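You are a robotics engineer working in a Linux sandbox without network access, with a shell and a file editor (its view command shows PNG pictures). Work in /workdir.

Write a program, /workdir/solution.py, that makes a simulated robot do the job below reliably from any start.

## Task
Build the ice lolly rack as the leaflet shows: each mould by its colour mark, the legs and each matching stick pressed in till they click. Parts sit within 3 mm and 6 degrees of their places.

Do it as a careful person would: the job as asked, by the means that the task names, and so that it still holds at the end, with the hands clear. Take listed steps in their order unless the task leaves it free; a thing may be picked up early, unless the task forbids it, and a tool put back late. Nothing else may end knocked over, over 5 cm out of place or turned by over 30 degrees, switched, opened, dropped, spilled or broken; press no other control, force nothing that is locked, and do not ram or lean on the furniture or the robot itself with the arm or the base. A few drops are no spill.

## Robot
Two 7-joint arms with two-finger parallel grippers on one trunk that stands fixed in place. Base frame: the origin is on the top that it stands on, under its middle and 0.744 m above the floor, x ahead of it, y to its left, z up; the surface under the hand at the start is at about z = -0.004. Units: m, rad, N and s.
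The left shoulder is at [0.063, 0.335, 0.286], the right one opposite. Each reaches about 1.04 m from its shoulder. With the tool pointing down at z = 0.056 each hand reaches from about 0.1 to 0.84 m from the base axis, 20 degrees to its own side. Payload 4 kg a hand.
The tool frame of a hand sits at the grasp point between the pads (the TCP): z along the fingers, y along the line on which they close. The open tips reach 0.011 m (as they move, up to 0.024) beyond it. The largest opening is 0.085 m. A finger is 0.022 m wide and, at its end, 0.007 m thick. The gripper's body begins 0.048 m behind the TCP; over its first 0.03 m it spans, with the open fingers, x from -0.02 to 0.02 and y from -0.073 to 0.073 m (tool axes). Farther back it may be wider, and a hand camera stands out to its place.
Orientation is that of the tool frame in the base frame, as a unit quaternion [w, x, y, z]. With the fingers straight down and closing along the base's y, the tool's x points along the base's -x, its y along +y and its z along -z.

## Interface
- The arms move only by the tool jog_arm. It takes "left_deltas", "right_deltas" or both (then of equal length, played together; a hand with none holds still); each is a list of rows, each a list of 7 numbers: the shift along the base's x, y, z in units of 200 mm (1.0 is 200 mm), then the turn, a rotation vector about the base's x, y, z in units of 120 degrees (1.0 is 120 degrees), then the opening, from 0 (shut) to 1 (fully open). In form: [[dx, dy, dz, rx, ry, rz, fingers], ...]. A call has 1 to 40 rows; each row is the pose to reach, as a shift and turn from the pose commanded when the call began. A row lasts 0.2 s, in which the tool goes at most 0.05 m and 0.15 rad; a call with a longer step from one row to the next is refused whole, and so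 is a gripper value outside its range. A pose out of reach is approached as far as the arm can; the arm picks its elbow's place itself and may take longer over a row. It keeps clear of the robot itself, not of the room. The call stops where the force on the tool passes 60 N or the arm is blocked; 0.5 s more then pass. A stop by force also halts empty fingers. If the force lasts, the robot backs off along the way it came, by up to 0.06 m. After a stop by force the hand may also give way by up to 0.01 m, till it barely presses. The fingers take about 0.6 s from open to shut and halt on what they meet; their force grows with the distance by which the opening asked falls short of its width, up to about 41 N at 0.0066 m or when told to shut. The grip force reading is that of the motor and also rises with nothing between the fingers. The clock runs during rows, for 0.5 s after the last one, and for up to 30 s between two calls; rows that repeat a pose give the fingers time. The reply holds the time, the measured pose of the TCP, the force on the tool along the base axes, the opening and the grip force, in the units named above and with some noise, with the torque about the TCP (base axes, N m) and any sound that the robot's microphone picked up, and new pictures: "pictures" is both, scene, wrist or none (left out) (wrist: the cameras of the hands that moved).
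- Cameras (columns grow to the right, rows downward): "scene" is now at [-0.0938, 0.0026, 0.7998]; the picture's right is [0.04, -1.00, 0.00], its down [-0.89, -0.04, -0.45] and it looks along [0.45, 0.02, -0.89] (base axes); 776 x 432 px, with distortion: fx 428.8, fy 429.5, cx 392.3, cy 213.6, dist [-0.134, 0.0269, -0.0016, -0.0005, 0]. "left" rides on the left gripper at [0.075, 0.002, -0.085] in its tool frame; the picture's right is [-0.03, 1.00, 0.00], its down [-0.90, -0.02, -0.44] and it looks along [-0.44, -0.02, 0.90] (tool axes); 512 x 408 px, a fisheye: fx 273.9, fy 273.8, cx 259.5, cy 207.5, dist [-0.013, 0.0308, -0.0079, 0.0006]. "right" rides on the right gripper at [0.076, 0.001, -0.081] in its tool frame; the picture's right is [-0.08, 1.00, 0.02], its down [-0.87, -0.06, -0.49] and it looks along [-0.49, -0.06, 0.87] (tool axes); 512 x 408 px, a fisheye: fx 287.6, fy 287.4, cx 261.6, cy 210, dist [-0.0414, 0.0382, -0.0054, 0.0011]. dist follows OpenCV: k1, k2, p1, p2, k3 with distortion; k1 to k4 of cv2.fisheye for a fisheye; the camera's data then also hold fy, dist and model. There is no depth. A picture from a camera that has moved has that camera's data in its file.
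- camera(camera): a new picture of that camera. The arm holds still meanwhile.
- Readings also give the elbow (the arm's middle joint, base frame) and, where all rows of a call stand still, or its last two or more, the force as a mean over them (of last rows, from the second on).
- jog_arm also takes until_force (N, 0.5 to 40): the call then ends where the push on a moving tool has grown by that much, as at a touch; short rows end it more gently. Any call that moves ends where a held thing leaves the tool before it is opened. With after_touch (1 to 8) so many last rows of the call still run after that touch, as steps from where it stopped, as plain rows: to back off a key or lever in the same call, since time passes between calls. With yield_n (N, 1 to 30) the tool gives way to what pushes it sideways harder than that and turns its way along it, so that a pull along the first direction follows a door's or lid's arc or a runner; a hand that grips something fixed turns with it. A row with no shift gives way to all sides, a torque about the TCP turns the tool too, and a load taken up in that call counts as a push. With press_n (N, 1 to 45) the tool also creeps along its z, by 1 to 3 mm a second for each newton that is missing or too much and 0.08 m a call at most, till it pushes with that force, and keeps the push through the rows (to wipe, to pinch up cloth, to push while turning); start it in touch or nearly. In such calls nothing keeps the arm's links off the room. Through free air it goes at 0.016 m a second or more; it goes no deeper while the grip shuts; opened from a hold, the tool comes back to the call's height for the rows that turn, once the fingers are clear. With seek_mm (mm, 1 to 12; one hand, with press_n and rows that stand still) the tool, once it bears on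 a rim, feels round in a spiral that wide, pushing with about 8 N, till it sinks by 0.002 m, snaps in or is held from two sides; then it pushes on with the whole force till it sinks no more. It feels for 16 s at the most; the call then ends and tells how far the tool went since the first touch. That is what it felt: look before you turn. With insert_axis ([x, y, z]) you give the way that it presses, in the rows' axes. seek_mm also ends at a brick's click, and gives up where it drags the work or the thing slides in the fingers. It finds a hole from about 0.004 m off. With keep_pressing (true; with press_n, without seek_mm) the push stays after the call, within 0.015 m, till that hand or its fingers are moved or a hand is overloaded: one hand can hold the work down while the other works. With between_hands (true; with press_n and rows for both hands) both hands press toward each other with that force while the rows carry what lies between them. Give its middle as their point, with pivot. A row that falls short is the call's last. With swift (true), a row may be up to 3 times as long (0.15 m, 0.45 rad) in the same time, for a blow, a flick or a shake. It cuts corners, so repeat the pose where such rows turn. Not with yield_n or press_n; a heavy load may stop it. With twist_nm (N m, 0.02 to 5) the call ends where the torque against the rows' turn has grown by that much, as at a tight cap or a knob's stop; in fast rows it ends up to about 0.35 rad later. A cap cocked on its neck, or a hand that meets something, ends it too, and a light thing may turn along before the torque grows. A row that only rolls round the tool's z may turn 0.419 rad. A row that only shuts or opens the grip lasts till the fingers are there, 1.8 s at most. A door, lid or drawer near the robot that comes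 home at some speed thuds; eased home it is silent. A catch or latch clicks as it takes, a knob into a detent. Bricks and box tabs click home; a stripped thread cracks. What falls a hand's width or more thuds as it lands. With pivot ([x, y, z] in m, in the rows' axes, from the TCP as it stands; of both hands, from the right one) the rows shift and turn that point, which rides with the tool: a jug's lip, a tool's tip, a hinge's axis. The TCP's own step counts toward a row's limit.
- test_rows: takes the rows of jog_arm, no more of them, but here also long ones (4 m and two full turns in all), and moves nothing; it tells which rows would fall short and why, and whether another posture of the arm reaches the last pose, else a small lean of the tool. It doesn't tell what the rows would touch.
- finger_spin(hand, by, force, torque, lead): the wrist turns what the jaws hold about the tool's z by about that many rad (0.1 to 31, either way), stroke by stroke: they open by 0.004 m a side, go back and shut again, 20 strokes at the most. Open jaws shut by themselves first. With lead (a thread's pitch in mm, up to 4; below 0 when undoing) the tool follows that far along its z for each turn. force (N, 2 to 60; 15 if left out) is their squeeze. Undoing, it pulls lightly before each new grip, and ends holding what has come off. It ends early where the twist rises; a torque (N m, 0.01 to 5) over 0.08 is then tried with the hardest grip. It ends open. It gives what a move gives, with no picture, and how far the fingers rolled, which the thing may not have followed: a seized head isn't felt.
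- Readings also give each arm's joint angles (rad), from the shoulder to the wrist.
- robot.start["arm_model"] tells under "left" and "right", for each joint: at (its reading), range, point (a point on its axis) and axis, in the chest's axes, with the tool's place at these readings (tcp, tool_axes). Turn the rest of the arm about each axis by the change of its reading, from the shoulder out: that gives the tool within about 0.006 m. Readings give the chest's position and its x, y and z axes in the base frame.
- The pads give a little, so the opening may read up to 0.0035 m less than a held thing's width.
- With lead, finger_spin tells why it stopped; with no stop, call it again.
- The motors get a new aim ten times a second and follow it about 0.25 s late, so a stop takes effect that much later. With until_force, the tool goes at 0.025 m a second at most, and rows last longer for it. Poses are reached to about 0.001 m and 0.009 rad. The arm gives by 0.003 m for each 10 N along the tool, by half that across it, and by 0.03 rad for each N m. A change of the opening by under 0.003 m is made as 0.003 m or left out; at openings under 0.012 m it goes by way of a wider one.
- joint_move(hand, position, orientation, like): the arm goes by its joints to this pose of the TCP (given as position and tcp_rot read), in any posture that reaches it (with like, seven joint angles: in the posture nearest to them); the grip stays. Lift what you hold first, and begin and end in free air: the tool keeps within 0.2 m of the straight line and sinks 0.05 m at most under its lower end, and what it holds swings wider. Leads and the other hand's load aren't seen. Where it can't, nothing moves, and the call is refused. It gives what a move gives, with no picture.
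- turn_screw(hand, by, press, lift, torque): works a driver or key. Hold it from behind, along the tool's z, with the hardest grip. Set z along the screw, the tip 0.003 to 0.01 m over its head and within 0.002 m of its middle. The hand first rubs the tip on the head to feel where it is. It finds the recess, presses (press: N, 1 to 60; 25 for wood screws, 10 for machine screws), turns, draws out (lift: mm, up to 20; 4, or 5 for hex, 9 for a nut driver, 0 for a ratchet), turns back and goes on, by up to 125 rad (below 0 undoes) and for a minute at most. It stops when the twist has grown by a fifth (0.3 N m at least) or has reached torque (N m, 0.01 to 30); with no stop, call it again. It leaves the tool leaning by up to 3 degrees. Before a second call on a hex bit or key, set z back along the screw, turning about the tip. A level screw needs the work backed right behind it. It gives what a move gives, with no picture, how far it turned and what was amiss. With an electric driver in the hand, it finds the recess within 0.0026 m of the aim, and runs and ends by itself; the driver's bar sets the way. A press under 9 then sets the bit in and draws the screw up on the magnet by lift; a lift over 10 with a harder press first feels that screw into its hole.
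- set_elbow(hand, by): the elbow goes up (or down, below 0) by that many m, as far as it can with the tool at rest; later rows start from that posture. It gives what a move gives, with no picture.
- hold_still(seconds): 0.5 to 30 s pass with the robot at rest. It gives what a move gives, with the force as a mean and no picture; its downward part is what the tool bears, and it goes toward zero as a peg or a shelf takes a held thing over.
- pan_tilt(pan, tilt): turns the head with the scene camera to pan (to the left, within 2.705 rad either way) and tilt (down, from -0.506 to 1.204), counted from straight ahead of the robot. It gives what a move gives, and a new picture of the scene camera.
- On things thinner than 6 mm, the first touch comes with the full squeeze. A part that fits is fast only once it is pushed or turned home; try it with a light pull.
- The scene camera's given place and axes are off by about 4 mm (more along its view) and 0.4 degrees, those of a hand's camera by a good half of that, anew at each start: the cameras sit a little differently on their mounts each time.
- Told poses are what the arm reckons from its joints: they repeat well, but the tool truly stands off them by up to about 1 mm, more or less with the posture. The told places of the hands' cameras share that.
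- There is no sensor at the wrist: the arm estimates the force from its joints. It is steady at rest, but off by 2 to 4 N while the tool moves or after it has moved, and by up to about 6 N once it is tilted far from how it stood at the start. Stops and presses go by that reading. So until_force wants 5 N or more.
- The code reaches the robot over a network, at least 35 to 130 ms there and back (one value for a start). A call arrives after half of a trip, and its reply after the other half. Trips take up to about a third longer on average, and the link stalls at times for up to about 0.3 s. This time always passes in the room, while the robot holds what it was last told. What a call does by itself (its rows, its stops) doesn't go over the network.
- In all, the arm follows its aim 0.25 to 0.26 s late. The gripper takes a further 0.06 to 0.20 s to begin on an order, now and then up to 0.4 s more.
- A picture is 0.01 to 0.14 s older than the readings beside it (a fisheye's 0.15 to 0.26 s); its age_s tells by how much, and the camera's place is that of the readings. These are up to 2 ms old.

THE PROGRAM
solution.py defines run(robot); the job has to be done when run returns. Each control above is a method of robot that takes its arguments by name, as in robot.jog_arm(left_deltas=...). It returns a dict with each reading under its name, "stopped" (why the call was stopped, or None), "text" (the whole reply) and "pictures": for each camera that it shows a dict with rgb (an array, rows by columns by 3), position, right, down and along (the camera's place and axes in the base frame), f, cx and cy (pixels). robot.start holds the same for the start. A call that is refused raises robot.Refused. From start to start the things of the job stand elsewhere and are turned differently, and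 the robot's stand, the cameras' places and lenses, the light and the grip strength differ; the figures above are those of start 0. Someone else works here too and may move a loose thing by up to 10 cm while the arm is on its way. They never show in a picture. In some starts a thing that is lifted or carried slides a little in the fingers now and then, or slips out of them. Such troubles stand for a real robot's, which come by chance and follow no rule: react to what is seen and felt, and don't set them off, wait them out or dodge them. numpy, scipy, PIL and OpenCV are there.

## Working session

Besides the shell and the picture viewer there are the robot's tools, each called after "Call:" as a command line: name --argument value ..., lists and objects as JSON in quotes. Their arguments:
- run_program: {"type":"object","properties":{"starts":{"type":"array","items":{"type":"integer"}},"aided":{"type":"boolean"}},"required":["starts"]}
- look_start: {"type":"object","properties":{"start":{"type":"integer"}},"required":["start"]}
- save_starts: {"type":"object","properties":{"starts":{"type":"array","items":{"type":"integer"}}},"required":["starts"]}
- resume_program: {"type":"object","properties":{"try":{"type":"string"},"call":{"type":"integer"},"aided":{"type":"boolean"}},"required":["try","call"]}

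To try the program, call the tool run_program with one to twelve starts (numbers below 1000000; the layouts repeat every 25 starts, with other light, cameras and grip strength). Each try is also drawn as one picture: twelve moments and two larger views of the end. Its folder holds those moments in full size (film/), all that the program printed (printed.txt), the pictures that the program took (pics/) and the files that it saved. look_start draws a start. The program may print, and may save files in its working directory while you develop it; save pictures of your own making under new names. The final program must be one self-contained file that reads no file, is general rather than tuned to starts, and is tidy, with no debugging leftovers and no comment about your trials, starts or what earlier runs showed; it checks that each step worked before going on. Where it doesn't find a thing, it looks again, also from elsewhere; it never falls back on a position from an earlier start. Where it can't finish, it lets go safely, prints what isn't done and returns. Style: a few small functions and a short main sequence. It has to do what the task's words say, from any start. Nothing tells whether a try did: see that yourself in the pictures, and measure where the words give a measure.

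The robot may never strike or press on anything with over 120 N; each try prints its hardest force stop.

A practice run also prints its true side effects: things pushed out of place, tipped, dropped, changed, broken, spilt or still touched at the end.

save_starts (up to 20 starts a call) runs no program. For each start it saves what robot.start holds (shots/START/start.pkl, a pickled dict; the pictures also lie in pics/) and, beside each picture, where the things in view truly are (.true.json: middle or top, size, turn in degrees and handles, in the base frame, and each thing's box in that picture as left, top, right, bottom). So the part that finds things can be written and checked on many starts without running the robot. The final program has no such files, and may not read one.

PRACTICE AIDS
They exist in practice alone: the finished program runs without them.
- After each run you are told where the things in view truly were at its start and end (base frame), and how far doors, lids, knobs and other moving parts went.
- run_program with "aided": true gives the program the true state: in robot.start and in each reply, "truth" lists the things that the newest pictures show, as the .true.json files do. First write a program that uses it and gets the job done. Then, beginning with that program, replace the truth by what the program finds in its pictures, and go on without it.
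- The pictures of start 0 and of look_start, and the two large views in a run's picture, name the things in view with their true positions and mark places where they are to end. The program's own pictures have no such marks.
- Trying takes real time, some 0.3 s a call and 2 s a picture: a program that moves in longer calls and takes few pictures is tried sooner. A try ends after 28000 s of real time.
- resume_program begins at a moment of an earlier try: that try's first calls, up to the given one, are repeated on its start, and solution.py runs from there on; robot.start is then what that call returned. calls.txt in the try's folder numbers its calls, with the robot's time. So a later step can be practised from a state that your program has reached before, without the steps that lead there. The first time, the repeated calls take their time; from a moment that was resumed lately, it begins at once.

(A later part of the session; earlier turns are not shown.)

```bash
cd /workdir && cat p6_*.py
```

```text
# ---------------------------------------------------------------- choosing a grip

SKIM = 14 * MM          # by which a part is lifted before it is drawn out sideways
CARRY = {"left": 2, "right": 2.4}   # the cost of a grip that only serves to lay a part down elsewhere


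@dataclass
class Grip:
    """A way to take a part: the tool's pose, the width between the pads, and how bad a way it is."""

    hand: Hand
    tool: np.ndarray
    width: float
    cost: float
    purpose: str            # what can be done with the part then: "seat", "pass" or "carry"
    out: np.ndarray = None  # the move after which the part can be lifted freely


def by_tips(tips, width):
    return tips @ pose((0, 0, -tip_reach(width)))


def seating_pose(hand, part, hold):
    """The tool's pose when the part sits in its place, the easier way round."""
    return min((part.place @ level((0, 0, 0), turn) @ inv(hold) for turn in part.turns),
               key=lambda tool: hand.strain(tool, part.entry + 0.03))


def top_grips(part, hands):
    """Ways to take a standing part so that it can be put straight in, or else nearer to the other hand."""
    for hand, flip, pitch, roll in product(hands, (0, np.pi), np.arange(-3, 4) * 0.17, (0, -0.12, 0.12)):
        tips = pose((0, 0, part.tips + 11 * MM * abs(pitch)), (roll, pitch, 0)) @ downward((0, 0, 0), flip)
        hold = inv(by_tips(tips, part.width))
        tool = part.frame @ inv(hold)
        cost = abs(pitch) + 5 * abs(roll)
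        seating = hand.strain(seating_pose(hand, part, squared(hold)), part.entry + 0.03)
        crossing = max(0, hand.side * (part.place[1, 3] - tool[1, 3]))
        yield Grip(hand, tool, part.width, cost + seating + 3 * crossing, "seat")
        yield Grip(hand, tool, part.width, cost + 3 * CARRY[hand.name], "carry")


def face_pinches(part, hands):
    """Ways to take a slab that stands or leans on any edge by its faces."""
    edges = [part.frame @ twin for twin in part.fallen[0].twins if part.bulk.angular and tilt_of(part.frame @ twin) < 1]
    spots = list(product((0, -0.03, 0.03), [0], (-0.012, -0.005)))
    turns = list(product((0, -0.25, 0.25), np.arange(-3, 4) * 0.22, [0]))
    for hand, edge, spot, turn, flip in product(hands, edges, spots, turns, (0, np.pi)):
        tool = by_tips(edge @ pose(spot, turn) @ downward((0, 0, 0), flip), part.width)
        cost = np.pi - tilt_of(tool) + 2 * abs(turn[0]) + 10 * abs(spot[0]) + 120 * (0.012 + spot[2])
        yield Grip(hand, tool, part.width, cost + (3 if part.stands else 1) * CARRY[hand.name], "carry")


def waists(part):
    """Level frames across a lying part, with its width there and a cost, where it would not slide out of a pinch."""
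    whole, axis = apply(part.frame, part.bulk.samples[:, 0]), part.frame[:3, 2]
    pieces = [whole] + [whole[part.bulk.owner == tab] for tab in part.tabs]
    skews = (0, np.pi / 2) if part.bulk.angular else np.arange(-5, 7) * np.pi / 12
    for points, skew, along in product(pieces, skews, np.arange(-91, 50, 5) * MM):
        line = level(part.frame[:3, 3], bearing(axis) + skew) @ pose((along, 0, 0))
        x, y, z = apply(inv(line), points).T
        core, padded = np.abs(x) < 5 * MM, np.abs(x) < 13 * MM
        if core.sum() < 8 or np.ptp(y[padded]) > min(np.ptp(y[core]) + 5 * MM, OPEN - 2 * MM):
            continue
        low, high = y[padded].min(), y[padded].max()
        heights = [z[padded & (np.abs(y - side) < MM)].mean() for side in (low, high)]
        cost = 0.3 * bool(skew) + (np.ptp(heights) / 0.012) ** 2
        cost += 100 * (0.026 - np.ptp(x[padded]) + high - low - np.ptp(y[core]))
        yield line @ pose((0, (low + high) / 2, min(heights))), high - low, cost, None if skew or points is not whole else along


def pinches(part, hands):
    """Ways to pinch a lying part from above."""
    floor, (first, last) = part.corners[:, 2].min(), part.passing
    for (waist, width, cost, along), pitch, depth in product(waists(part), np.arange(-3, 4) * 0.22, (0.01, 0.004)):
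        tips = raised(waist, max(-depth, floor + (1.5 + 11 * abs(pitch)) * MM - waist[2, 3]))
        if tips[2, 3] > waist[2, 3] + 5 * MM * abs(pitch):
            continue
        cost += abs(pitch) + 120 * (0.01 + tips[2, 3] - waist[2, 3])
        for hand, flip in product(hands, (0, np.pi)):
            tool = by_tips(tips @ pose(turn=(0, pitch, 0)) @ downward((0, 0, 0), flip), width)
            dip = -tool[:3, 2] @ part.frame[:3, 2]
            passes = hand.name == "left" and not flip and -0.36 < dip < 0.26 and along and first <= along <= last
            extra = 3 * max(dip, 0) + 20 * abs(along - (first + last) / 2) if passes else CARRY[hand.name]
            yield Grip(hand, tool, width, cost + extra, "pass" if passes else "carry")


def brim_pinches(part, hands):
    """Ways to pinch a lying part's brim by its faces, for which no room is needed beside it."""
    axis = part.frame[:3, 2]
    hub = level(part.frame[:3, 3], bearing(axis)) @ pose(turn=(0, tilt_of(part.frame) - np.pi / 2, 0))
    for hand, flip, pitch in product(hands if part.brim else (), (-np.pi / 2, np.pi / 2), np.arange(-3, 4) * 0.22):
        tips = hub @ downward((-MM, 0, 0), flip) @ pose(turn=(0, pitch, 0)) @ pose((0, 0, -part.brim * (1 + 0.7 * abs(pitch))))
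        yield Grip(hand, by_tips(tips, part.brim), part.brim, 0.9 + abs(pitch) + CARRY[hand.name], "carry")


def squared(hold):
    """The hold after the pads have turned the part square to them and centred it."""
    axis = max(hold[:3, :3].T, key=lambda axis: abs(axis[1]))
    hold = pose(turn=np.cross(axis, (0, np.sign(axis[1]), 0))) @ hold
    return moved_to(hold, hold[:3, 3] * (1, 0, 1))


def backed_off(tool, by):
    """The tool that much higher, on the steepest way that lies in the plane of its pads."""
    way = (0, 0, 1) - tool[:3, 1] * tool[2, 1]
    return pose(by * way / way[2]) @ tool


def tightness(gap):
    return 2 * max(0, 1 - gap / (5 * MM)) ** 2


def crowding(scene, tool, width, *these):
    """How near the gripper comes on its way down to the table, the walls and all things but these."""
    shape = gripper(min(width + PLAY, OPEN))
    points = apply(tool, shape.points)
    overhang, gap = norm(scene.indoors(points) - points, axis=1).max(), 1
    for by in (0, 0.025, 0.05, 0.08):
        gap = min(gap, scene.clearance(shape, backed_off(tool, by), *these))
        if gap < -1.5 * MM or overhang > 0.03 or points[:, 2].min() < scene.table - 3 * MM:
            return np.inf
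    return tightness(gap) + 50 * overhang


def ways_out(scene, part):
    """Moves, with their costs, that draw a part out from under whatever is over it."""
    def gap(frame):
        return scene.clearance(part.bulk, frame, part)

    def free(frame):
        return all(gap(raised(frame, by)) > 6 * MM for by in np.arange(0.01, 0.12, 0.01))

    lifted = raised(part.frame, SKIM)
    if part.stands or free(lifted):
        return [(0, raised(pose(), SKIM))]
    ways = []
    for heading, curve in product(np.arange(12) * np.pi / 6, (0, -20, 20)):
        cost = 0.02 * abs(curve)
        for far in np.arange(0.01, 0.13, 0.01):
            at = apply(level(lifted[:3, 3], heading), (far, 0, 0))
            frame = moved_to(level((0, 0, 0), curve * far) @ lifted, at)
            cost += 0.05 + 0.2 * tightness(gap(frame))
            if free(frame):
                ways.append((cost, frame @ inv(part.frame)))
                break
    return sorted(ways, key=lambda way: way[0])[:12]


def best_grip(scene, part, hands):
    """The grip that costs least; one like a grip that has been tried costs more."""
    best, ways = Grip(None, None, 0, TOO_HARD, None), ways_out(scene, part)
    kinds = [top_grips, face_pinches] if part.stands else [pinches, brim_pinches, face_pinches]
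    grips = [grip for kind in kinds for grip in kind(part, hands)]
    for grip in sorted(grips, key=lambda grip: grip.cost):
        if grip.cost >= best.cost:
            break
        repeats = sum(norm(tool - grip.tool) < 0.4 and apart(tool, grip.tool) < 8 * MM for tool in part.tried)
        grip.cost += grip.hand.strain(grip.tool, 0.09) + repeats / 2
        if grip.cost < best.cost:
            grip.cost += crowding(scene, grip.tool, grip.width)
        for cost, out in ways:
            for share in (1, 0.33, 0.67):
                if 0 < cost < best.cost - grip.cost:
                    tool = between(raised(part.frame, SKIM), out @ part.frame, share) @ inv(part.frame) @ grip.tool
                    cost += (grip.hand.strain(tool, 0.15) + crowding(scene, tool, grip.width - PLAY, part)) / 2
            if cost < best.cost - grip.cost:
                best = replace(grip, cost=grip.cost + cost, out=out)
    return best


def chosen_grip(scene, part):
    grip = best_grip(scene, part, scene.free_hands)
    if grip.hand is None:
        raise Failed(f"there is no room to take the {part.name}")
    return grip
```

```bash
cd /workdir && cat p7_*.py
```

```text
# ---------------------------------------------------------------- the job

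TRIES = 10
MEETING = np.array([0.44, -0.19, 0.39])     # where one hand passes a part to the other


def still_there(scene, part, views):
    tilt = part.look.tilt / 3 if part.stands else 0.05
    return scene.check(part, views, (0.005, 0.005, 0.001, tilt, tilt, 0.15))


def inspect(scene, part):
    """Takes a close look at a part from two sides; if it is not there, searches for it, and for what else has moved."""
    if part.frame is not None:
        grip, at = best_grip(scene, part, scene.free_hands), part.frame[:3, 3]
        if grip.hand:
            twist = grip.hand.posture(grip.tool)[1]
            views = [scene.look_at(grip.hand, at, twist - np.copysign(off, twist), 0) for off in (1.5, 0)]
            if still_there(scene, part, views):
                return
    last = part.frame
    scene.search(part)
    strayed = last is not None and not part.tried and apart(last, part.frame) > 0.015
    if strayed or not best_grip(scene, part, scene.free_hands).hand:
        scene.refresh(part, scene.sweep())


def grasp(part, grip):
    """Comes down on the part, shuts the fingers and checks that they have it."""
    hand = grip.hand
    part.tried.append(grip.tool)
    hand.clicked = False
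    hand.set_jaws(grip.width + PLAY)
    if hand.feel(grip.tool) > 6 * MM:
        raise Failed(f"something is in the way to the {part.name}")
    if hand.reply["stopped"]:
        hand.go(raised(hand.aim, 1.5 * MM))
    hand.set_jaws(0)
    if not max(2 * MM, part.stands * grip.width / 2) < hand.opening < grip.width + 8 * MM:
        hand.set_jaws(grip.width + PLAY)
        raise Failed(f"the fingers missed the {part.name}")
    hand.part, hand.hold = part, inv(hand.tool) @ part.frame
    hand.purpose = grip.purpose if abs(hand.opening - grip.width) < 4 * MM else "carry"
    if hand.purpose != "carry":
        hand.hold = squared(hand.hold)


def draw_out(hand, goal):
    """Lifts the held part a little and takes it to that pose; lets go if it is caught."""
    part = hand.part
    tools = [between(raised(part.frame, SKIM), goal, share) @ inv(hand.hold) for share in np.linspace(0, 1, 5)]
    hand.follow(tools, 4 * MM, until_force=10)
    if apart(part.frame, goal) > 6 * MM:
        hand.release()
        raise Failed(f"the {part.name} is caught")


def pick(scene, part):
    """Takes a part from the table after a close look at it; gives the hand that has it."""
    for hand in scene.hands:
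        if hand.part and part is not scene.plate:
            lay_down(scene, hand)
    inspect(scene, part)
    grip = chosen_grip(scene, part)
    hand = grip.hand
    scene.approach(hand, backed_off(grip.tool, apart(grip.tool, hand.overhead(grip.tool, scene.table + HOVER))))
    grasp(part, grip)
    if not part.stands:
        draw_out(hand, grip.out @ part.frame)
    if not part.wedged:
        hand.follow([raised(hand.aim, 0.07)], 0.015)
        hand.rise()
    return hand


def resting_pose(scene, hand):
    """The tool's pose that sets its part on a free place; what does not stand is to lie flat and suit the left hand."""
    part = hand.part
    if part is scene.plate:
        return part.tried[-1]
    on_end = not part.stands and np.ptp(part.corners[:, 2]) > 0.075
    tool = downward((0, 0, 0), bearing(hand.aim[:, 0])) @ pose(turn=(0.35, 0, 0)) if on_end else hand.aim
    laid = replace(part, frame=tool @ hand.hold)
    spot = scene.free_spot(part, [hand] if part.stands else [hand, scene.left])
    low, high = laid.corners.min(0), laid.corners.max(0)
    outward = bearing(spot - scene.left.shoulder) - bearing(laid.frame[:, 2])
    centred = pose(-np.append((low + high)[:2] / 2, low[2])) @ tool
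    return min((level(spot, outward + turn) @ centred for turn in (0, -1.5, 1.5)),
               key=lambda tool: hand.strain(tool) + crowding(scene, raised(tool, 5 * MM), hand.opening))


def lay_down(scene, hand):
    """Puts down what the hand holds, and looks how it has come to rest."""
    part, tool = hand.part, resting_pose(scene, hand)
    scene.approach(hand, raised(tool, 0.03))
    hand.feel(raised(tool, -3 * MM if part.stands else 3 * MM))
    hand.release()
    scene.search(part)


def take_over(scene, part):
    """The right hand takes the upright part from the left one, and backs away with it or without."""
    left, right = scene.hands
    right.travel(raised(chosen_grip(scene, part).tool, 0.07))
    try:
        if part not in scene.legs and not still_there(scene, part, [right.look()]):
            raise Failed(f"the {part.name} has turned in the fingers")
        grip = chosen_grip(scene, part)
        right.go(raised(grip.tool, 0.05))
        grasp(part, grip)
        left.part = None
        left.set_jaws(left.opening + 0.02)
    finally:
        clear = raised(right.aim, 0 if right.part else max(0, MEETING[2] + 0.08 - right.aim[2, 3]))
        right.go(clear, pose(np.append(left.tool[:2, 2], 0) * 0.12) @ clear)


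def hand_over(scene):
    """The left hand turns its part upright for the right one; if that fails, the part is to be laid down."""
    left, right = scene.hands
    outward, upright = bearing(MEETING - left.shoulder), inv(left.hold)
    ready = downward(apply(level(MEETING, outward), (-0.14, 0, -0.06)), outward)
    offered = level(MEETING, outward) @ pose(turn=(0.25, 0, 0)) @ level((0, 0, 0), -bearing(upright[:, 2])) @ upright
    left.purpose, right.jaws = "carry", OPEN
    right.travel(downward(right.shoulder + (0.25, 0, 0.2), 0))
    left.travel(ready)
    try:
        left.tip(offered)
        take_over(scene, left.part)
    finally:
        left.tip(ready)


def holder(scene, part):
    return next((hand for hand in scene.hands if hand.part is part), None)


def fetch(scene, part):
    """Gets a part into a hand so that it can be seated; gives that hand."""
    for _ in range(7):
        hand = holder(scene, part)
        if hand is None:
            pick(scene, part)
        elif hand.purpose == "seat":
            return hand
        elif hand.purpose == "pass":
            hand_over(scene)
        else:
            lay_down(scene, hand)
    raise Failed(f"the {part.name} cannot be stood up")


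def line_up(scene, hand):
    """Holds the part beside its place and looks at both, then over it; gives the tool's pose that seats it."""
    part, above = hand.part, hand.part.entry + 0.03
    tool = seating_pose(hand, part, hand.hold)
    scene.approach(hand, moved_to(tool, apply(level(tool[:3, 3], bearing(tool[:, 0])), (-0.03, 0.022, above))))
    views = [hand.look()]
    if part not in scene.legs:      # seen edge-on, a leg does not show how it sits in the fingers
        scene.check(part, views, (0.0007, 0.0003, 0.006, 0, part.look.tilt, 0), hand.tool[:3, :3])
        hand.hold = inv(hand.tool) @ part.frame
    if not scene.check(part.anchor, views, NUDGED) and part is not scene.plate:
        scene.find_rack()
    tool = seating_pose(hand, part, hand.hold)
    scene.approach(hand, raised(tool, above))
    return tool


def leaning(hand, tool, end, lean, along, height, across=0):
    """The tool's pose that leans the leg to one end; at offsets of 0, that corner is a little way into the socket."""
    half, _, foot = -hand.part.bulk.points.min(0)
    pivot = hand.hold @ pose((end * half, 0, 6 * MM - foot))
    return tool @ pivot @ pose((end * along, across, hand.part.entry - 6 * MM + height), (0, end * lean, 0)) @ inv(pivot)


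def slot_in(hand, tool):
    """Rubs one corner of the leg across the socket till it drops in, slides it to the end and rights the leg."""
    end = min((1, -1), key=lambda end: hand.strain(leaning(hand, tool, end, 0.3, 0, 0)))
    corner_at = partial(leaning, hand, tool, end, 0.3, -0.01)
    across, *strokes = np.arange(4, -9, -1.5) * MM
    hand.go(corner_at(0.035, across))
    height = hand.feel(corner_at(-4 * MM, across), 0.04) - 4 * MM
    if height > -2 * MM:
        if not any(hand.rub(corner_at(height - 2.5 * MM, stroke)) < 1.2 * MM for stroke in strokes):
            raise Failed("the leg does not go in")
        height, across = height - 6 * MM, apply(inv(tool @ hand.hold) @ hand.part.frame, (0, 0, -0.1))[1]
        hand.feel(corner_at(height, across))
    for lean, along in ((0.15, -6 * MM), (0.15, 1.5 * MM), (0, 1.5 * MM)):
        hand.follow([leaning(hand, tool, end, lean, along, height, across)], 1.5 * MM, until_force=12)
    if tilt_of(hand.part.frame) > 0.03 and not hand.clicked:
        raise Failed("the leg jams")


def lower_in(hand, tool):
    """Lowers the held part into its place; where it bears on a rim, feels round for the way in."""
    part = hand.part
    short = hand.feel(raised(tool, -0.012), 0.054 if part.clicks else 0.026) - 0.012
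    if short < -0.01 and not hand.clicked:
        raise Failed(f"nothing bears the {part.name}")
    on_rim = not (hand.clicked or 0.018 < short < 0.05) if part.clicks else short > 6 * MM
    if on_rim:
        hand.press(10, seek_mm=5)
    if hand.tool[2, 3] - tool[2, 3] > max(part.entry - 0.015, 6 * MM):
        raise Failed(f"the {part.name} does not go in")


def press_home(hand):
    """Presses harder and harder till the part clicks, and eases off."""
    for force in (18, 30, 45):
        if not hand.clicked:
            hand.press(force)
    hand.press(1)


def sits_well(scene, hand, part):
    """Looks whether a part that does not click stands square in its place."""
    hand.jaws = OPEN
    hand.go(hand.overhead(hand.aim, scene.table + HOVER))
    views, tilt = [hand.look()], part.look.tilt / 3
    if part.anchor is scene.plate:
        scene.check(part.anchor, views, NUDGED)
    seen = scene.check(part, views, (0.003, 0.003, 0.1 * tilt, tilt, tilt, 0.1))
    shift, turn = change(part.place, part.frame)
    return seen and norm(shift) < 5 * MM and abs(wrap(turn[2], np.pi)) < 0.08 and tilt_of(part.frame) < 0.03


def build_in(scene, part):
    """Fetches a part, puts it in its place, lets go and checks that it sits."""
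    if part is scene.plate:
        scene.find_rack()
    hand = fetch(scene, part)
    if scene.covered(part):
        fetch(scene, scene.plate)
    part.offers += 1
    if part.offers % 2 == 0:        # should it not go in this time either, it is to be taken anew
        hand.purpose = "carry"
    if part.wedged:
        hand.press(10, seek_mm=5)
    else:
        (slot_in if part in scene.legs else lower_in)(hand, line_up(scene, hand))
    if part.clicks:
        press_home(hand)
    part.built, part.frame = hand.clicked, part.place
    hand.release()
    part.built = hand.clicked if part.clicks else sits_well(scene, hand, part)
    if not part.built:
        raise Failed(f"the {part.name} did not go home")


def hemmed_in(scene, part, piece):
    """Whether a loose part lies where that piece goes, or would be hard to take afterwards."""
    gap = part.gap(piece.bulk, piece.place)
    if not 8 * MM < gap < 0.08:
        return gap < 0.08
    before = best_grip(scene, part, scene.hands)
    scene.things.append(replace(piece, frame=piece.place))
    after = best_grip(scene, part, scene.hands)
    scene.things.pop()
    return after.cost > max(before.cost + 0.5, 3.5)


def in_way(scene, part, piece):
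    """Whether a loose part has to be moved before that piece is lifted and built in."""
    caught = part.stands and piece is scene.plate and piece.frame is not None and any(
        part.gap(piece.bulk, raised(piece.frame, by)) < 3 * MM for by in np.arange(0, 0.1, 0.02))
    return caught or hemmed_in(scene, part, scene.site if part.stands or piece is scene.plate else piece)


def make_room(scene, piece):
    """Moves away what is in the way of a leg or the plate."""
    for part in scene.moulds + scene.sticks:
        if part.frame is not None and in_way(scene, part, scene.plate if scene.covered(piece) else piece):
            if best_grip(scene, part, scene.free_hands).hand:
                lay_down(scene, pick(scene, part))


def attempt(scene, step, *arguments, done=lambda: False):
    """Does a step, and does it again where it fails."""
    for remaining in reversed(range(TRIES)):
        try:
            for hand in scene.hands:
                hand.rise()
            return None if done() else step(scene, *arguments)
        except (Failed, scene.left.robot.Refused) as trouble:
            if not remaining:
                raise
            print(f"{trouble}; trying again")


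def withdraw(scene, hand):
    """Puts down what the hand still holds, at a free place or else right below, and lifts it clear."""
    with suppress(Failed, hand.robot.Refused):
        if hand.part:
            lay_down(scene, hand)
    with suppress(Failed, hand.robot.Refused):
        if hand.part:
            hand.feel(raised(hand.aim, scene.table - hand.part.corners[:, 2].min()))
            hand.release()
        hand.rise()


def run(robot):
    scene = Scene(robot)
    try:
        attempt(scene, Scene.survey)
        for part in scene.parts:
            if not scene.plate.built:
                attempt(scene, make_room, part)
            attempt(scene, build_in, part, done=lambda: part.built)
    except (Failed, robot.Refused) as trouble:
        missing = [part.name for part in scene.parts if not part.built]
        print(f"stopped, as {trouble}; not built in: {', '.join(missing) or 'any part'}")
    for hand in scene.hands:
        withdraw(scene, hand)
```

```bash
cd /workdir && cat p3_*.py && cat p2_*.py
```

```text
# ---------------------------------------------------------------- the things of the set

TUMBLED = [pose((0, 0, z), (tilt, 0, 0)) @ level((0, 0, 0), roll) for z, tilt, roll in
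           product(np.arange(0.02, 0.18, 0.01), np.linspace(0, np.pi, 11), np.arange(4) * np.pi / 4)]


@dataclass(eq=False)
class Thing:
    """Something on the table: its bulk, how it looks, and where it is."""

    name: str
    bulk: Shape
    look: Look = None           # as it is laid out
    fallen: tuple = ()          # after a fall
    close: Look = None          # from close above, if that tells more
    frame: np.ndarray = None
    built: bool = False         # whether it is a piece of the rack by now

    @property
    def corners(self):
        return apply(self.frame, self.bulk.points)

    @cached_property
    def centre(self):
        return (self.bulk.points.min(0) + self.bulk.points.max(0)) / 2

    @property
    def stands(self):
        return tilt_of(self.frame) < 0.6

    def gap(self, shape, frame):
        return self.bulk.gap(shape, inv(self.frame) @ frame)


@dataclass(eq=False)
class Part(Thing):
    """A thing that is to be built in."""

    anchor: Thing = None        # what it is built onto
    seat: np.ndarray = None     # its place in the anchor's frame
    entry: float = 0.0          # how far over its seat it is clear of the rack
    tips: float = 0.0           # the finger tips' height on it when it is held from above
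    width: float = 0.0          # between the pads then
    passing: tuple = (0, 0)     # the stretch of it where a pinch leaves room for the other hand
    brim: float = 0.0           # the thickness of one that stands up when it lies
    tabs: tuple = ()            # the bodies of it that can be pinched alone
    turns: tuple = (0, np.pi)   # the ways round in which it fits
    clicks: bool = False
    tried: list = field(default_factory=list)   # the tool's poses in which it was grasped
    offers: int = 0             # how often it was brought to its place

    @property
    def place(self):
        return (self.anchor.frame if self.anchor.built else self.anchor.place) @ self.seat

    @property
    def wedged(self):
        """Whether it sits so far in that a pull would bring its anchor along."""
        shift = change(self.place, self.frame)[0]
        return self.clicks and self.stands and norm(shift[:2]) < 3 * MM and shift[2] < self.entry / 2


def make_leaflet():
    slope = pose(turn=(0, -np.pi / 3, 0))
    board = ring(297, 420, 0, (148.5, 0))
    wedge = np.vstack([board, apply(inv(slope), ring(150, 420, 0, (75, 0)))])
    look = Look(Shape(1, rims=[board]), [slope], step=4 * MM, period=1.0, guesses=40, enough=0.4)
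    return Thing("leaflet", Shape(1, [wedge]), look)


def make_base(scale):
    sockets = [(x, 0) for x in SOCKETS]
    rims = [ring(18.3, 102.6, 0, at) for at in sockets] + [ring(6.6, 90.8, 0, at)[::-1] for at in sockets]
    bodies = [box(18.3, 102.6, -14, 0, at) for at in sockets] + [box(256, 140, -20, -14)]
    look = Look(Shape(scale, rims=rims + [ring(256, 140, -14, radius=6)]), [pose((0, 0, 20 * scale * MM))], "shiny", enough=0.5)
    return Thing("base", Shape(scale, bodies), look, built=True)


def make_site(scale, base):
    """The space that the finished rack takes."""
    return Part("site", Shape(scale, [box(256, 148, -20, 85), box(190, 128, 85, 141)]), anchor=base, seat=pose())


def make_stand(scale):
    """The tray with the bridge that holds the sticks; the bridge is plain but for its edge and its eight slots."""
    mm = scale * MM
    slots = list(product((-90, -30, 30, 90), (-39, 39), [0]))
    plain = list(product((-114, -60, 0, 60, 114), range(-64, 65, 16), [0]))
    edge = list(product(range(-110, 111, 20), (-72, 72), [0])) + list(product((-122, 122), range(-60, 61, 20), [0]))
    bridge = [box(244, 144, -5, 0)] + [box(5, 144, -64, 0, (x, 0)) for x in (-119.5, 119.5)]
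    rim = [box(4, 322, -70, -59, (x, -77)) for x in (-134, 134)] + [box(272, 4, -70, -59, (0, y)) for y in (-236, 82)]
    tray = np.vstack([ring(272, 322, z, (0, -77), 12) for z in (-70, -59)])
    look = Look(Shape(scale, bridge + [tray], [ring(6, 16, 0, at) for at in slots]), [level((0, 0, 70 * mm), -np.pi / 2)],
                "dark", "plain", guesses=1, enough=0.25, probes=[np.array(plain) * mm, np.array(5 * slots + edge) * mm])
    return Thing("stick stand", Shape(scale, bridge + rim), look)


def fallen_leg(scale, bulk, standing):
    """A leg that lies or leans shows by its blank face; one that has landed on an edge, by the edge on top."""
    def rests(turns, heights):
        leans = [pose(turn=(tilt, 0, 0)) @ pose(turn=(0, roll, 0)) for tilt, roll in turns]
        return [raised(lean, z * MM - apply(lean, bulk.points)[:, 2].min()) for z, lean in product(heights, leans)]

    def points(*grids):
        return np.array([point for grid in grids for point in product(*grid)]) * scale * MM

    across, up, middle = range(-40, 41, 10), range(-80, 0, 9), pose((0, 0, -43.5 * scale * MM))
    face, rim = points((across[::2], [0], up[::2])), points(((-45, 45), [0], up), (across, [0], (-87, 0)))
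    turns = [(0.3, 0), (0.6, 0), (0.95, 0), (1.3, 0), (1.3, np.pi / 4), (np.pi / 2, 0)]
    lying = Look(bulk, rests(turns, (2, 7, 20)), "shiny", "blank", 3 * MM, 2 * np.pi, 0.1, 60, 0.5, [face, rim],
                 twins=[middle @ pose(turn=(0, roll, 0)) @ inv(middle) for roll in np.arange(4) * np.pi / 2])
    on_edge = replace(lying, rests=rests(product([0], (0, 0.1, 0.2, 0.3)), (0, 4, 8, 12)), cue="relief", step=2 * MM, tilt=0.05)
    strip = [points((across, (-1, 1), [0])), points((across, (-7, 7), [0]))]
    return lying, replace(on_edge, probes=strip), replace(on_edge, probes=standing.probes)


def make_leg(scale, base, socket):
    mm = scale * MM
    tops = [ring(length, 6, z, (x, 0)) for length, z, x in
            ((7, 0, -41.5), (12, 12, -30), (44, 0, 0), (12, 12, 30), (7, 0, 41.5))]
    bulk = Shape(scale, [box(90, 6, -87, 0)] + [box(16, 6, 0, 12, (x, 0)) for x in (-30, 30)], angular=True)
    standing = Look(Shape(scale, rims=tops), [pose((0, 0, z * mm)) for z in (88, 92, 107)])
    return Part("leg", bulk, standing, fallen_leg(scale, bulk, standing), anchor=base, seat=level((socket * mm, 0, 73 * mm), np.pi / 2),
                entry=14 * mm, tips=-28 * MM, width=6 * mm, passing=(0.01, 0.018), tabs=(1, 2), clicks=True)


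def make_plate(scale, base):
    """It goes on with the teal row at the back, as on the leaflet."""
    mm = scale * MM
    holes = [ring(27, 49, 0, at, 9) for at in HOLES.values()]
    marks = {colour: ring(32, 8, 0, (x, np.sign(y) * 68)) for colour, (x, y) in HOLES.items()}
    slots = [ring(7, 17, 0, at) for at in product(SOCKETS, (-30, 30))]
    look = Look(Shape(scale, rims=[rim[::-1] for rim in [*holes, *marks.values(), *slots]]),
                [pose((0, 0, z * mm)) for z in (8, 16, 24)], step=3 * MM, tilt=0.1,
                marks={colour: corners.mean(0) * mm for colour, corners in marks.items()})
    fallen = replace(look, rests=[rest for rest in TUMBLED if tilt_of(rest) < 0.7 and rest[2, 3] < 0.125], period=2 * np.pi)
    return Part("plate", Shape(scale, [box(252, 148, -4, 0), box(40, 6, 0, 22)]), look, (fallen,), anchor=base,
                seat=level((0, 0, 77 * mm), 0 if base.frame[0, 1] > 0 else np.pi),
                entry=12 * mm, tips=3.5 * MM, width=6 * mm, turns=(0,))


def colour_looks(shape, colour, rests, tilt):
    twins = [pose(turn=(0, flip + swing, 0)) @ pose(turn=(nod, 0, 0))
             for flip, swing, nod in product((0, np.pi), (0, -0.3, 0.3), (0, -0.3, 0.3))]
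    look = Look(shape, rests, colour, colour, 5 * MM, 2 * np.pi, tilt, enough=0.22, twins=twins)
    return look, (replace(look, rests=TUMBLED, tilt=0.1, guesses=30),)


def make_mould(scale, plate, colour):
    mm = scale * MM
    taper = np.vstack([oval(48, 26, -21), oval(37, 18, -100)])
    shape = Shape(scale, [oval(48, 26, -18, 0), oval(54, 32, -21, -18), taper])
    rests = [pose((0, 0, 103 * mm)), pose((0, 0, 20 * mm), (1.48, 0, 0)), pose((0, 0, 31 * mm), (0, 1.47, 0))]
    mouth = Look(Shape(scale, rims=[oval(43.7, 21.3, 0)]), rests[:1], "dark")
    return Part(colour + " mould", shape, *colour_looks(shape, colour, rests, 0.003), mouth, anchor=plate,
                seat=level(np.append(HOLES[colour], 21) * mm, np.pi / 2), entry=79 * mm, tips=-14 * mm, width=26 * mm,
                passing=(-90 * mm, -50 * mm))


def make_stick(scale, mould, colour):
    mm = scale * MM
    blade = np.vstack([box(14, 3, -59, -5), ring(6, 3, -64)])
    shape = Shape(scale, [oval(22, 10.4, 3, 43), oval(56, 32, 0, 3), oval(43, 22, -5, 0), blade])
    rests = [pose((0, 0, z * mm), (tilt, 0, 0)) for z, tilt in ((75, 0), (18, 1.34), (18, 1.85))]
    return Part(colour + " stick", shape, *colour_looks(shape, colour, rests, 0.03), anchor=mould, seat=pose(),
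                entry=65 * mm, tips=11 * mm, width=10.4 * mm, passing=(-56 * mm, -24 * mm), brim=8 * mm, clicks=True)
# ---------------------------------------------------------------- pictures

def sample(image, pixels):
    return cv2.remap(image, pixels.astype(np.float32), None, cv2.INTER_LINEAR)


def make_channel(rgb, name):
    """A picture of how much each pixel looks like what the name says."""
    if name in ("white", "shiny"):
        return rgb.min(2)
    if name == "dark":
        return -rgb.max(2)
    if name == "relief":
        light = np.log(rgb.min(2) + 0.15)
        return np.clip(4 * (cv2.GaussianBlur(light, (0, 0), 0.8) - cv2.GaussianBlur(light, (0, 0), 4)), -0.5, 0.5)
    hue, saturation, value = cv2.split(cv2.cvtColor(cv2.GaussianBlur(rgb, (0, 0), 0.7), cv2.COLOR_RGB2HSV))
    purity = saturation * value / (value + 0.1)
    if name in ("plain", "blank"):      # what is blank is plain and light
        rough = np.maximum(np.tanh(np.hypot(*np.gradient(np.log(value + 0.15))) / 0.05), purity > 0.3)
        return -np.maximum(rough, np.clip(3.5 - 5 * value, 0, name == "blank"))
    off = np.abs(wrap(hue - HUES[name], 360))
    rival = np.min([np.abs(wrap(hue - HUES[other], 360)) for other in HUES if other != name], axis=0)
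    return purity * np.clip((rival - off) / 8 + 0.75, 0, 1) * np.clip((35 - off) / 10, 0, 1)


class View:
    """A fisheye picture, its camera's pose and how far each ray is free of known things."""

    COARSE = 4

    def __init__(self, picture, tool, opening):
        self.tool, self.opening, self.channels = tool, opening, {}
        axes = Rotation.from_matrix(np.column_stack([picture[way] for way in ("right", "down", "along")]))
        self.frame = self.told = pose(picture["position"], axes.as_rotvec())
        self.focal = np.array([picture["f"], picture["fy"]])
        self.centre = np.array([picture["cx"], picture["cy"]])
        self.lens = np.append(np.asarray(picture["dist"])[3::-1], 1)
        rgb = picture["rgb"].astype(np.float32)
        lit = rgb[::4, ::4].reshape(-1, 3)
        lit = lit[lit.mean(1) >= np.median(lit.mean(1))] + 1e-3
        self.rgb = (rgb / np.median(lit / lit.mean(1, keepdims=True), axis=0) / np.median(lit)).astype(np.float32)
        rows, columns = np.mgrid[:rgb.shape[0]:self.COARSE, :rgb.shape[1]:self.COARSE]
        self.rays = self.directions(np.dstack([columns, rows]) + (self.COARSE - 1) / 2)
        self.hide_behind([])

    def channel(self, name):
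        if name not in self.channels:
            self.channels[name] = make_channel(self.rgb, name).astype(np.float32)
        return self.channels[name]

    def directions(self, pixels):
        flat = (pixels - self.centre) / self.focal
        angle = radius = norm(flat, axis=-1, keepdims=True)
        for _ in range(6):
            angle = radius / np.polyval(self.lens, angle ** 2)
        return np.concatenate([unit(flat) * np.sin(angle), np.cos(angle)], -1)

    def project(self, points):
        local = (points - self.frame[:3, 3]) @ self.frame[:3, :3]
        radius = np.hypot(local[..., :1], local[..., 1:2]) + 1e-12
        angle = np.arctan2(radius, local[..., 2:])
        return self.centre + self.focal * local[..., :2] * (angle * np.polyval(self.lens, angle ** 2) / radius)

    def depth(self, shape, frame, grown=0.0):
        """How far each ray goes till it meets a shape; inf where it misses."""
        local = inv(frame) @ self.frame
        eye, rays = local[:3, 3], self.rays @ local[:3, :3].T
        near = eye @ eye - (rays @ eye) ** 2 < (shape.radius + 5 * MM) ** 2
        depth = np.full(near.shape, np.inf, np.float32)
        for solid in shape.solids:
            depth[near] = np.minimum(depth[near], solid.hit(eye, rays[near], grown))
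        return depth

    def hide_behind(self, bodies):
        self.free = np.where(self.rays[..., 2] > 0.55, 10, 0).astype(np.float32)
        self.free[[0, -1]] = self.free[:, [0, -1]] = 0
        for shape, frame in bodies:
            self.free = np.minimum(self.free, self.depth(shape, frame, 3 * MM) + 5 * MM)

    def sees(self, points, pixels):
        column, row = np.moveaxis(np.clip(pixels / self.COARSE, 0, np.array(self.free.shape[::-1]) - 1), -1, 0)
        return norm(points - self.frame[:3, 3], axis=-1) < self.free[row.astype(int), column.astype(int)]


# ---------------------------------------------------------------- matching shapes

@dataclass
class Look:
    """How a thing shows in pictures, and the ways in which it may rest."""

    shape: Shape
    rests: list
    channel: str = "white"      # in which its outline shows
    cue: str = "relief"         # in which it is searched for
    step: float = 2 * MM        # of the search
    period: float = np.pi       # of its turns about the vertical
    tilt: float = 0.0           # how far it may lean from a rest
    guesses: int = 12           # how many of the search's finds are matched closely
    enough: float = 0.45        # the support from which it counts as found
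    probes: list = None         # points where the cue is high, and low
    marks: dict = field(default_factory=dict)
    twins: list = field(default_factory=list)   # turns after which it looks much the same

    def __post_init__(self):
        if self.probes is None:
            samples = self.shape.samples[np.linspace(0, len(self.shape.samples) - 1, 80).astype(int)]
            self.probes = [samples[:, 0] + by * samples[:, 4] for by in (-2 * MM, 1.5 * self.step)]


@dataclass
class Match:
    """A pose, and how well the views bear it out."""

    frame: np.ndarray
    share: float = 0    # of the outline's points that lie on edges
    hits: int = 0       # their number
    seen: int = 0       # the most points in sight in one view

    @property
    def support(self):
        return self.share * self.seen / (self.seen + 10)


def match_edges(shape, frame, view, channel, reach):
    """For each outline point in sight: its place, its pull on the picture, the gap to the nearest edge."""
    points, along, out = shape.outline(apply(inv(frame), view.frame[:3, 3]))
    points = apply(frame, points)
    pixels = view.project(points)
    seen = view.sees(points, pixels)
    if not seen.any():
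        return np.zeros((0, 3)), np.zeros((0, 3)), np.zeros(0)
    points, pixels = points[seen], pixels[seen]
    slopes = (view.project(points[:, None] + 1e-5 * np.eye(3)) - pixels[:, None]) / 1e-5
    along, out = (np.einsum("ni,nij->nj", way[seen] @ frame[:3, :3].T, slopes) for way in (along, out))
    normal = unit(along[:, ::-1] * (1, -1))
    normal *= np.where((normal * out).sum(1) < 0, -1, 1)[:, None]
    steps = np.arange(-reach - 3, reach + 3.1, 0.5)
    profile = sample(view.channel(channel), pixels[:, None] + steps[:, None] * normal[:, None])
    fall = cv2.GaussianBlur(profile[:, :-2] - profile[:, 2:], (5, 1), 1.0)
    inside, outside = profile[:, :-12], profile[:, 12:]
    drop = inside - outside
    if channel == "shiny":      # in glare, either side may be the brighter one
        fall, drop = np.abs(fall), np.abs(drop)
    valid = drop > (np.maximum(0.12, outside / 2) if channel in HUES else 0.06)
    score = fall[:, 5:-5] * valid * np.exp(-(steps[6:-6] / reach) ** 2)
    best, each = score.argmax(1) + 5, np.arange(len(points))
    before, peak, after = (fall[each, best + k] for k in (-1, 0, 1))
    gap = steps[best + 1] + np.clip(0.25 * (after - before) / np.maximum(2 * peak - before - after, 1e-6), -1, 1)
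    return points, np.einsum("nij,nj->ni", slopes, normal), np.where(score.max(1) > 0.01, gap, 1e3)


def fit(shape, frame, views, channel, slack, reaches=(8, 6, 4, 3, 2, 2), axes=np.eye(3)):
    """Moves a shape onto its edges in the views.

    slack: how far it may shift along the axes, turn about them, and grow.
    """
    slack, moved = np.append(slack, 0.3), np.zeros(8)
    for reach in reaches:
        edges = [match_edges(shape, frame, view, channel, reach) for view in views]
        points, pull, gap = map(np.concatenate, zip(*edges))
        if len(gap) < 10:
            return Match(frame)
        arm = points - frame[:3, 3]
        slopes = np.column_stack([pull @ axes, np.cross(arm, pull) @ axes, (arm * pull).sum(1), np.ones(len(gap))])
        slopes, step = slopes * slack, np.zeros(8)
        for width in (1.5 * reach, reach, 0.75 * reach):
            weighted = slopes.T * np.clip(1 - ((gap - slopes @ step) / width) ** 2, 0, 1) ** 2 / reach
            step = np.linalg.solve(weighted @ slopes + np.eye(8), weighted @ gap - moved)
        moved[:7] += step[:7]
        shift, turn, (growth, _) = np.split(step * slack, (3, 6))
        frame = moved_to(pose(turn=axes @ turn) @ frame @ np.diag([1 + growth] * 3 + [1]), frame[:3, 3] + axes @ shift)
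    on_edge = np.abs(gap - slopes @ step) < np.maximum(1.2, 0.8 * MM * norm(pull, axis=1))
    share = on_edge.mean() * (min(1, blank_share(shape, frame, views) / 0.7) if channel == "shiny" and shape.solids else 1)
    return Match(frame, share, on_edge.sum(), max(len(edge[0]) for edge in edges))


class Evidence:
    """What the views show of a channel on a grid over an area, layer by layer."""

    def __init__(self, views, channel, area, step, border):
        self.views, self.channel, self.step, self.layers = views, channel, step, {}
        self.border = int(border / step) + 2
        self.xs, self.ys = (np.arange(low - self.border * step, high + (self.border + 1) * step, step)
                            for low, high in area)

    def layer(self, number):
        if number not in self.layers:
            points = np.stack(np.broadcast_arrays(self.xs[:, None], self.ys, self.step * number), -1)
            total, count = 0, 0.5
            for view in self.views:
                pixels = view.project(points)
                weight = view.sees(points, pixels) * (0.35 / norm(points - view.frame[:3, 3], axis=-1)) ** 2
                total, count = total + weight * sample(view.channel(self.channel), pixels), count + weight
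            self.layers[number] = (total / count).astype(np.float32)
        return self.layers[number]

    def mean_at(self, points):
        """The mean over the points, for each shift of them to a place in the area."""
        rows, columns = len(self.xs) - 2 * self.border, len(self.ys) - 2 * self.border
        total = np.zeros((rows, columns), np.float32)
        for row, column, layer in np.rint(points / self.step + (self.border, self.border, 0)).astype(int):
            total += self.layer(layer)[row:row + rows, column:column + columns]
        return total / len(points)

    def peaks(self, inside, outside, rest, yaws, count):
        """The shifts and turns of a resting shape at which its inside stands out most, with their scores."""
        best = turns = -1.0
        for yaw in yaws:
            frame = level((0, 0, 0), yaw) @ rest
            score = self.mean_at(apply(frame, inside)) - self.mean_at(apply(frame, outside))
            best, turns = np.maximum(score, best), np.where(score > best, yaw, turns)
        for _ in range(count):
            row, column = np.unravel_index(best.argmax(), best.shape)
            at = self.xs[row + self.border], self.ys[column + self.border], 0
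            yield best[row, column], level(at, turns[row, column]) @ rest
            cv2.circle(best, (int(column), int(row)), int(0.02 / self.step), -1, -1)


def marks_seen(marks, frame, views):
    """How clearly the views show the colour marks of a thing at that pose."""
    total = 0
    for view, (colour, at) in product(views, marks.items()):
        point = apply(frame, [[at]])
        pixel = view.project(point)
        total += (view.sees(point, pixel) * sample(view.channel(colour), pixel)).item()
    return total


def colour_covered(look, frame, views):
    """By how many patches of the views a shape at that pose covers more of its colour than of others."""
    total = 0
    for view in views:
        shade = cv2.resize(view.channel(look.channel), view.free.shape[::-1])
        total += (np.minimum(shade[view.depth(look.shape, frame) < view.free] / 0.15, 2) - 1).sum()
    return total


def blank_share(shape, frame, views):
    """The share of a shape's image that is blank in the views; what is hidden of it counts a little against that."""
    blank = total = 1e-6
    for view in views:
        depth = view.depth(shape, frame, -MM)
        shade = cv2.resize(view.channel("blank"), depth.shape[::-1])
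        blank += (shade[depth < view.free] > -0.45).sum()
        total += 0.75 * (depth < view.free).sum() + 0.25 * np.isfinite(depth).sum()
    return blank / total


def recognise(look, views, area, table, vacant=lambda frame: True):
    """The best match of a look at a vacant place in the area; what has fallen is also tried in its twin poses."""
    def best_of(guesses):
        slack = (0.01, 0.01, 0.003, look.tilt, look.tilt, 0.2, 0)
        matches = [(score, fit(look.shape, frame, views, look.channel, slack)) for score, frame in guesses]
        if look.cue in HUES:
            matches = [(colour_covered(look, match.frame, views), match) for _, match in matches]
        elif look.channel == "shiny":
            matches = [(match.hits, match) for _, match in matches]
        return max(matches, key=lambda pair: (vacant(pair[1].frame), pair[0] * pair[1].support ** 2))[1]

    radius = norm(np.vstack(look.probes), axis=1).max()
    evidence = Evidence(views, look.cue, area, look.step, radius)
    yaws = np.arange(-look.period / 2, look.period / 2, 2 * look.step / radius)
    count = max(4, look.guesses // len(look.rests))
    peaks = [peak for rest in look.rests for peak in evidence.peaks(*look.probes, raised(rest, table), yaws, count)]
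    best = best_of(sorted(peaks, key=lambda peak: (vacant(peak[1]), peak[0]))[-look.guesses:])
    if look.twins and (tilt_of(best.frame) > 0.6 or look.cue not in HUES):
        best = best_of((1, best.frame @ twin) for twin in look.twins)
    best.frame = max(best.frame, best.frame @ level((0, 0, 0), np.pi), key=lambda frame: marks_seen(look.marks, frame, views))
    return best
```

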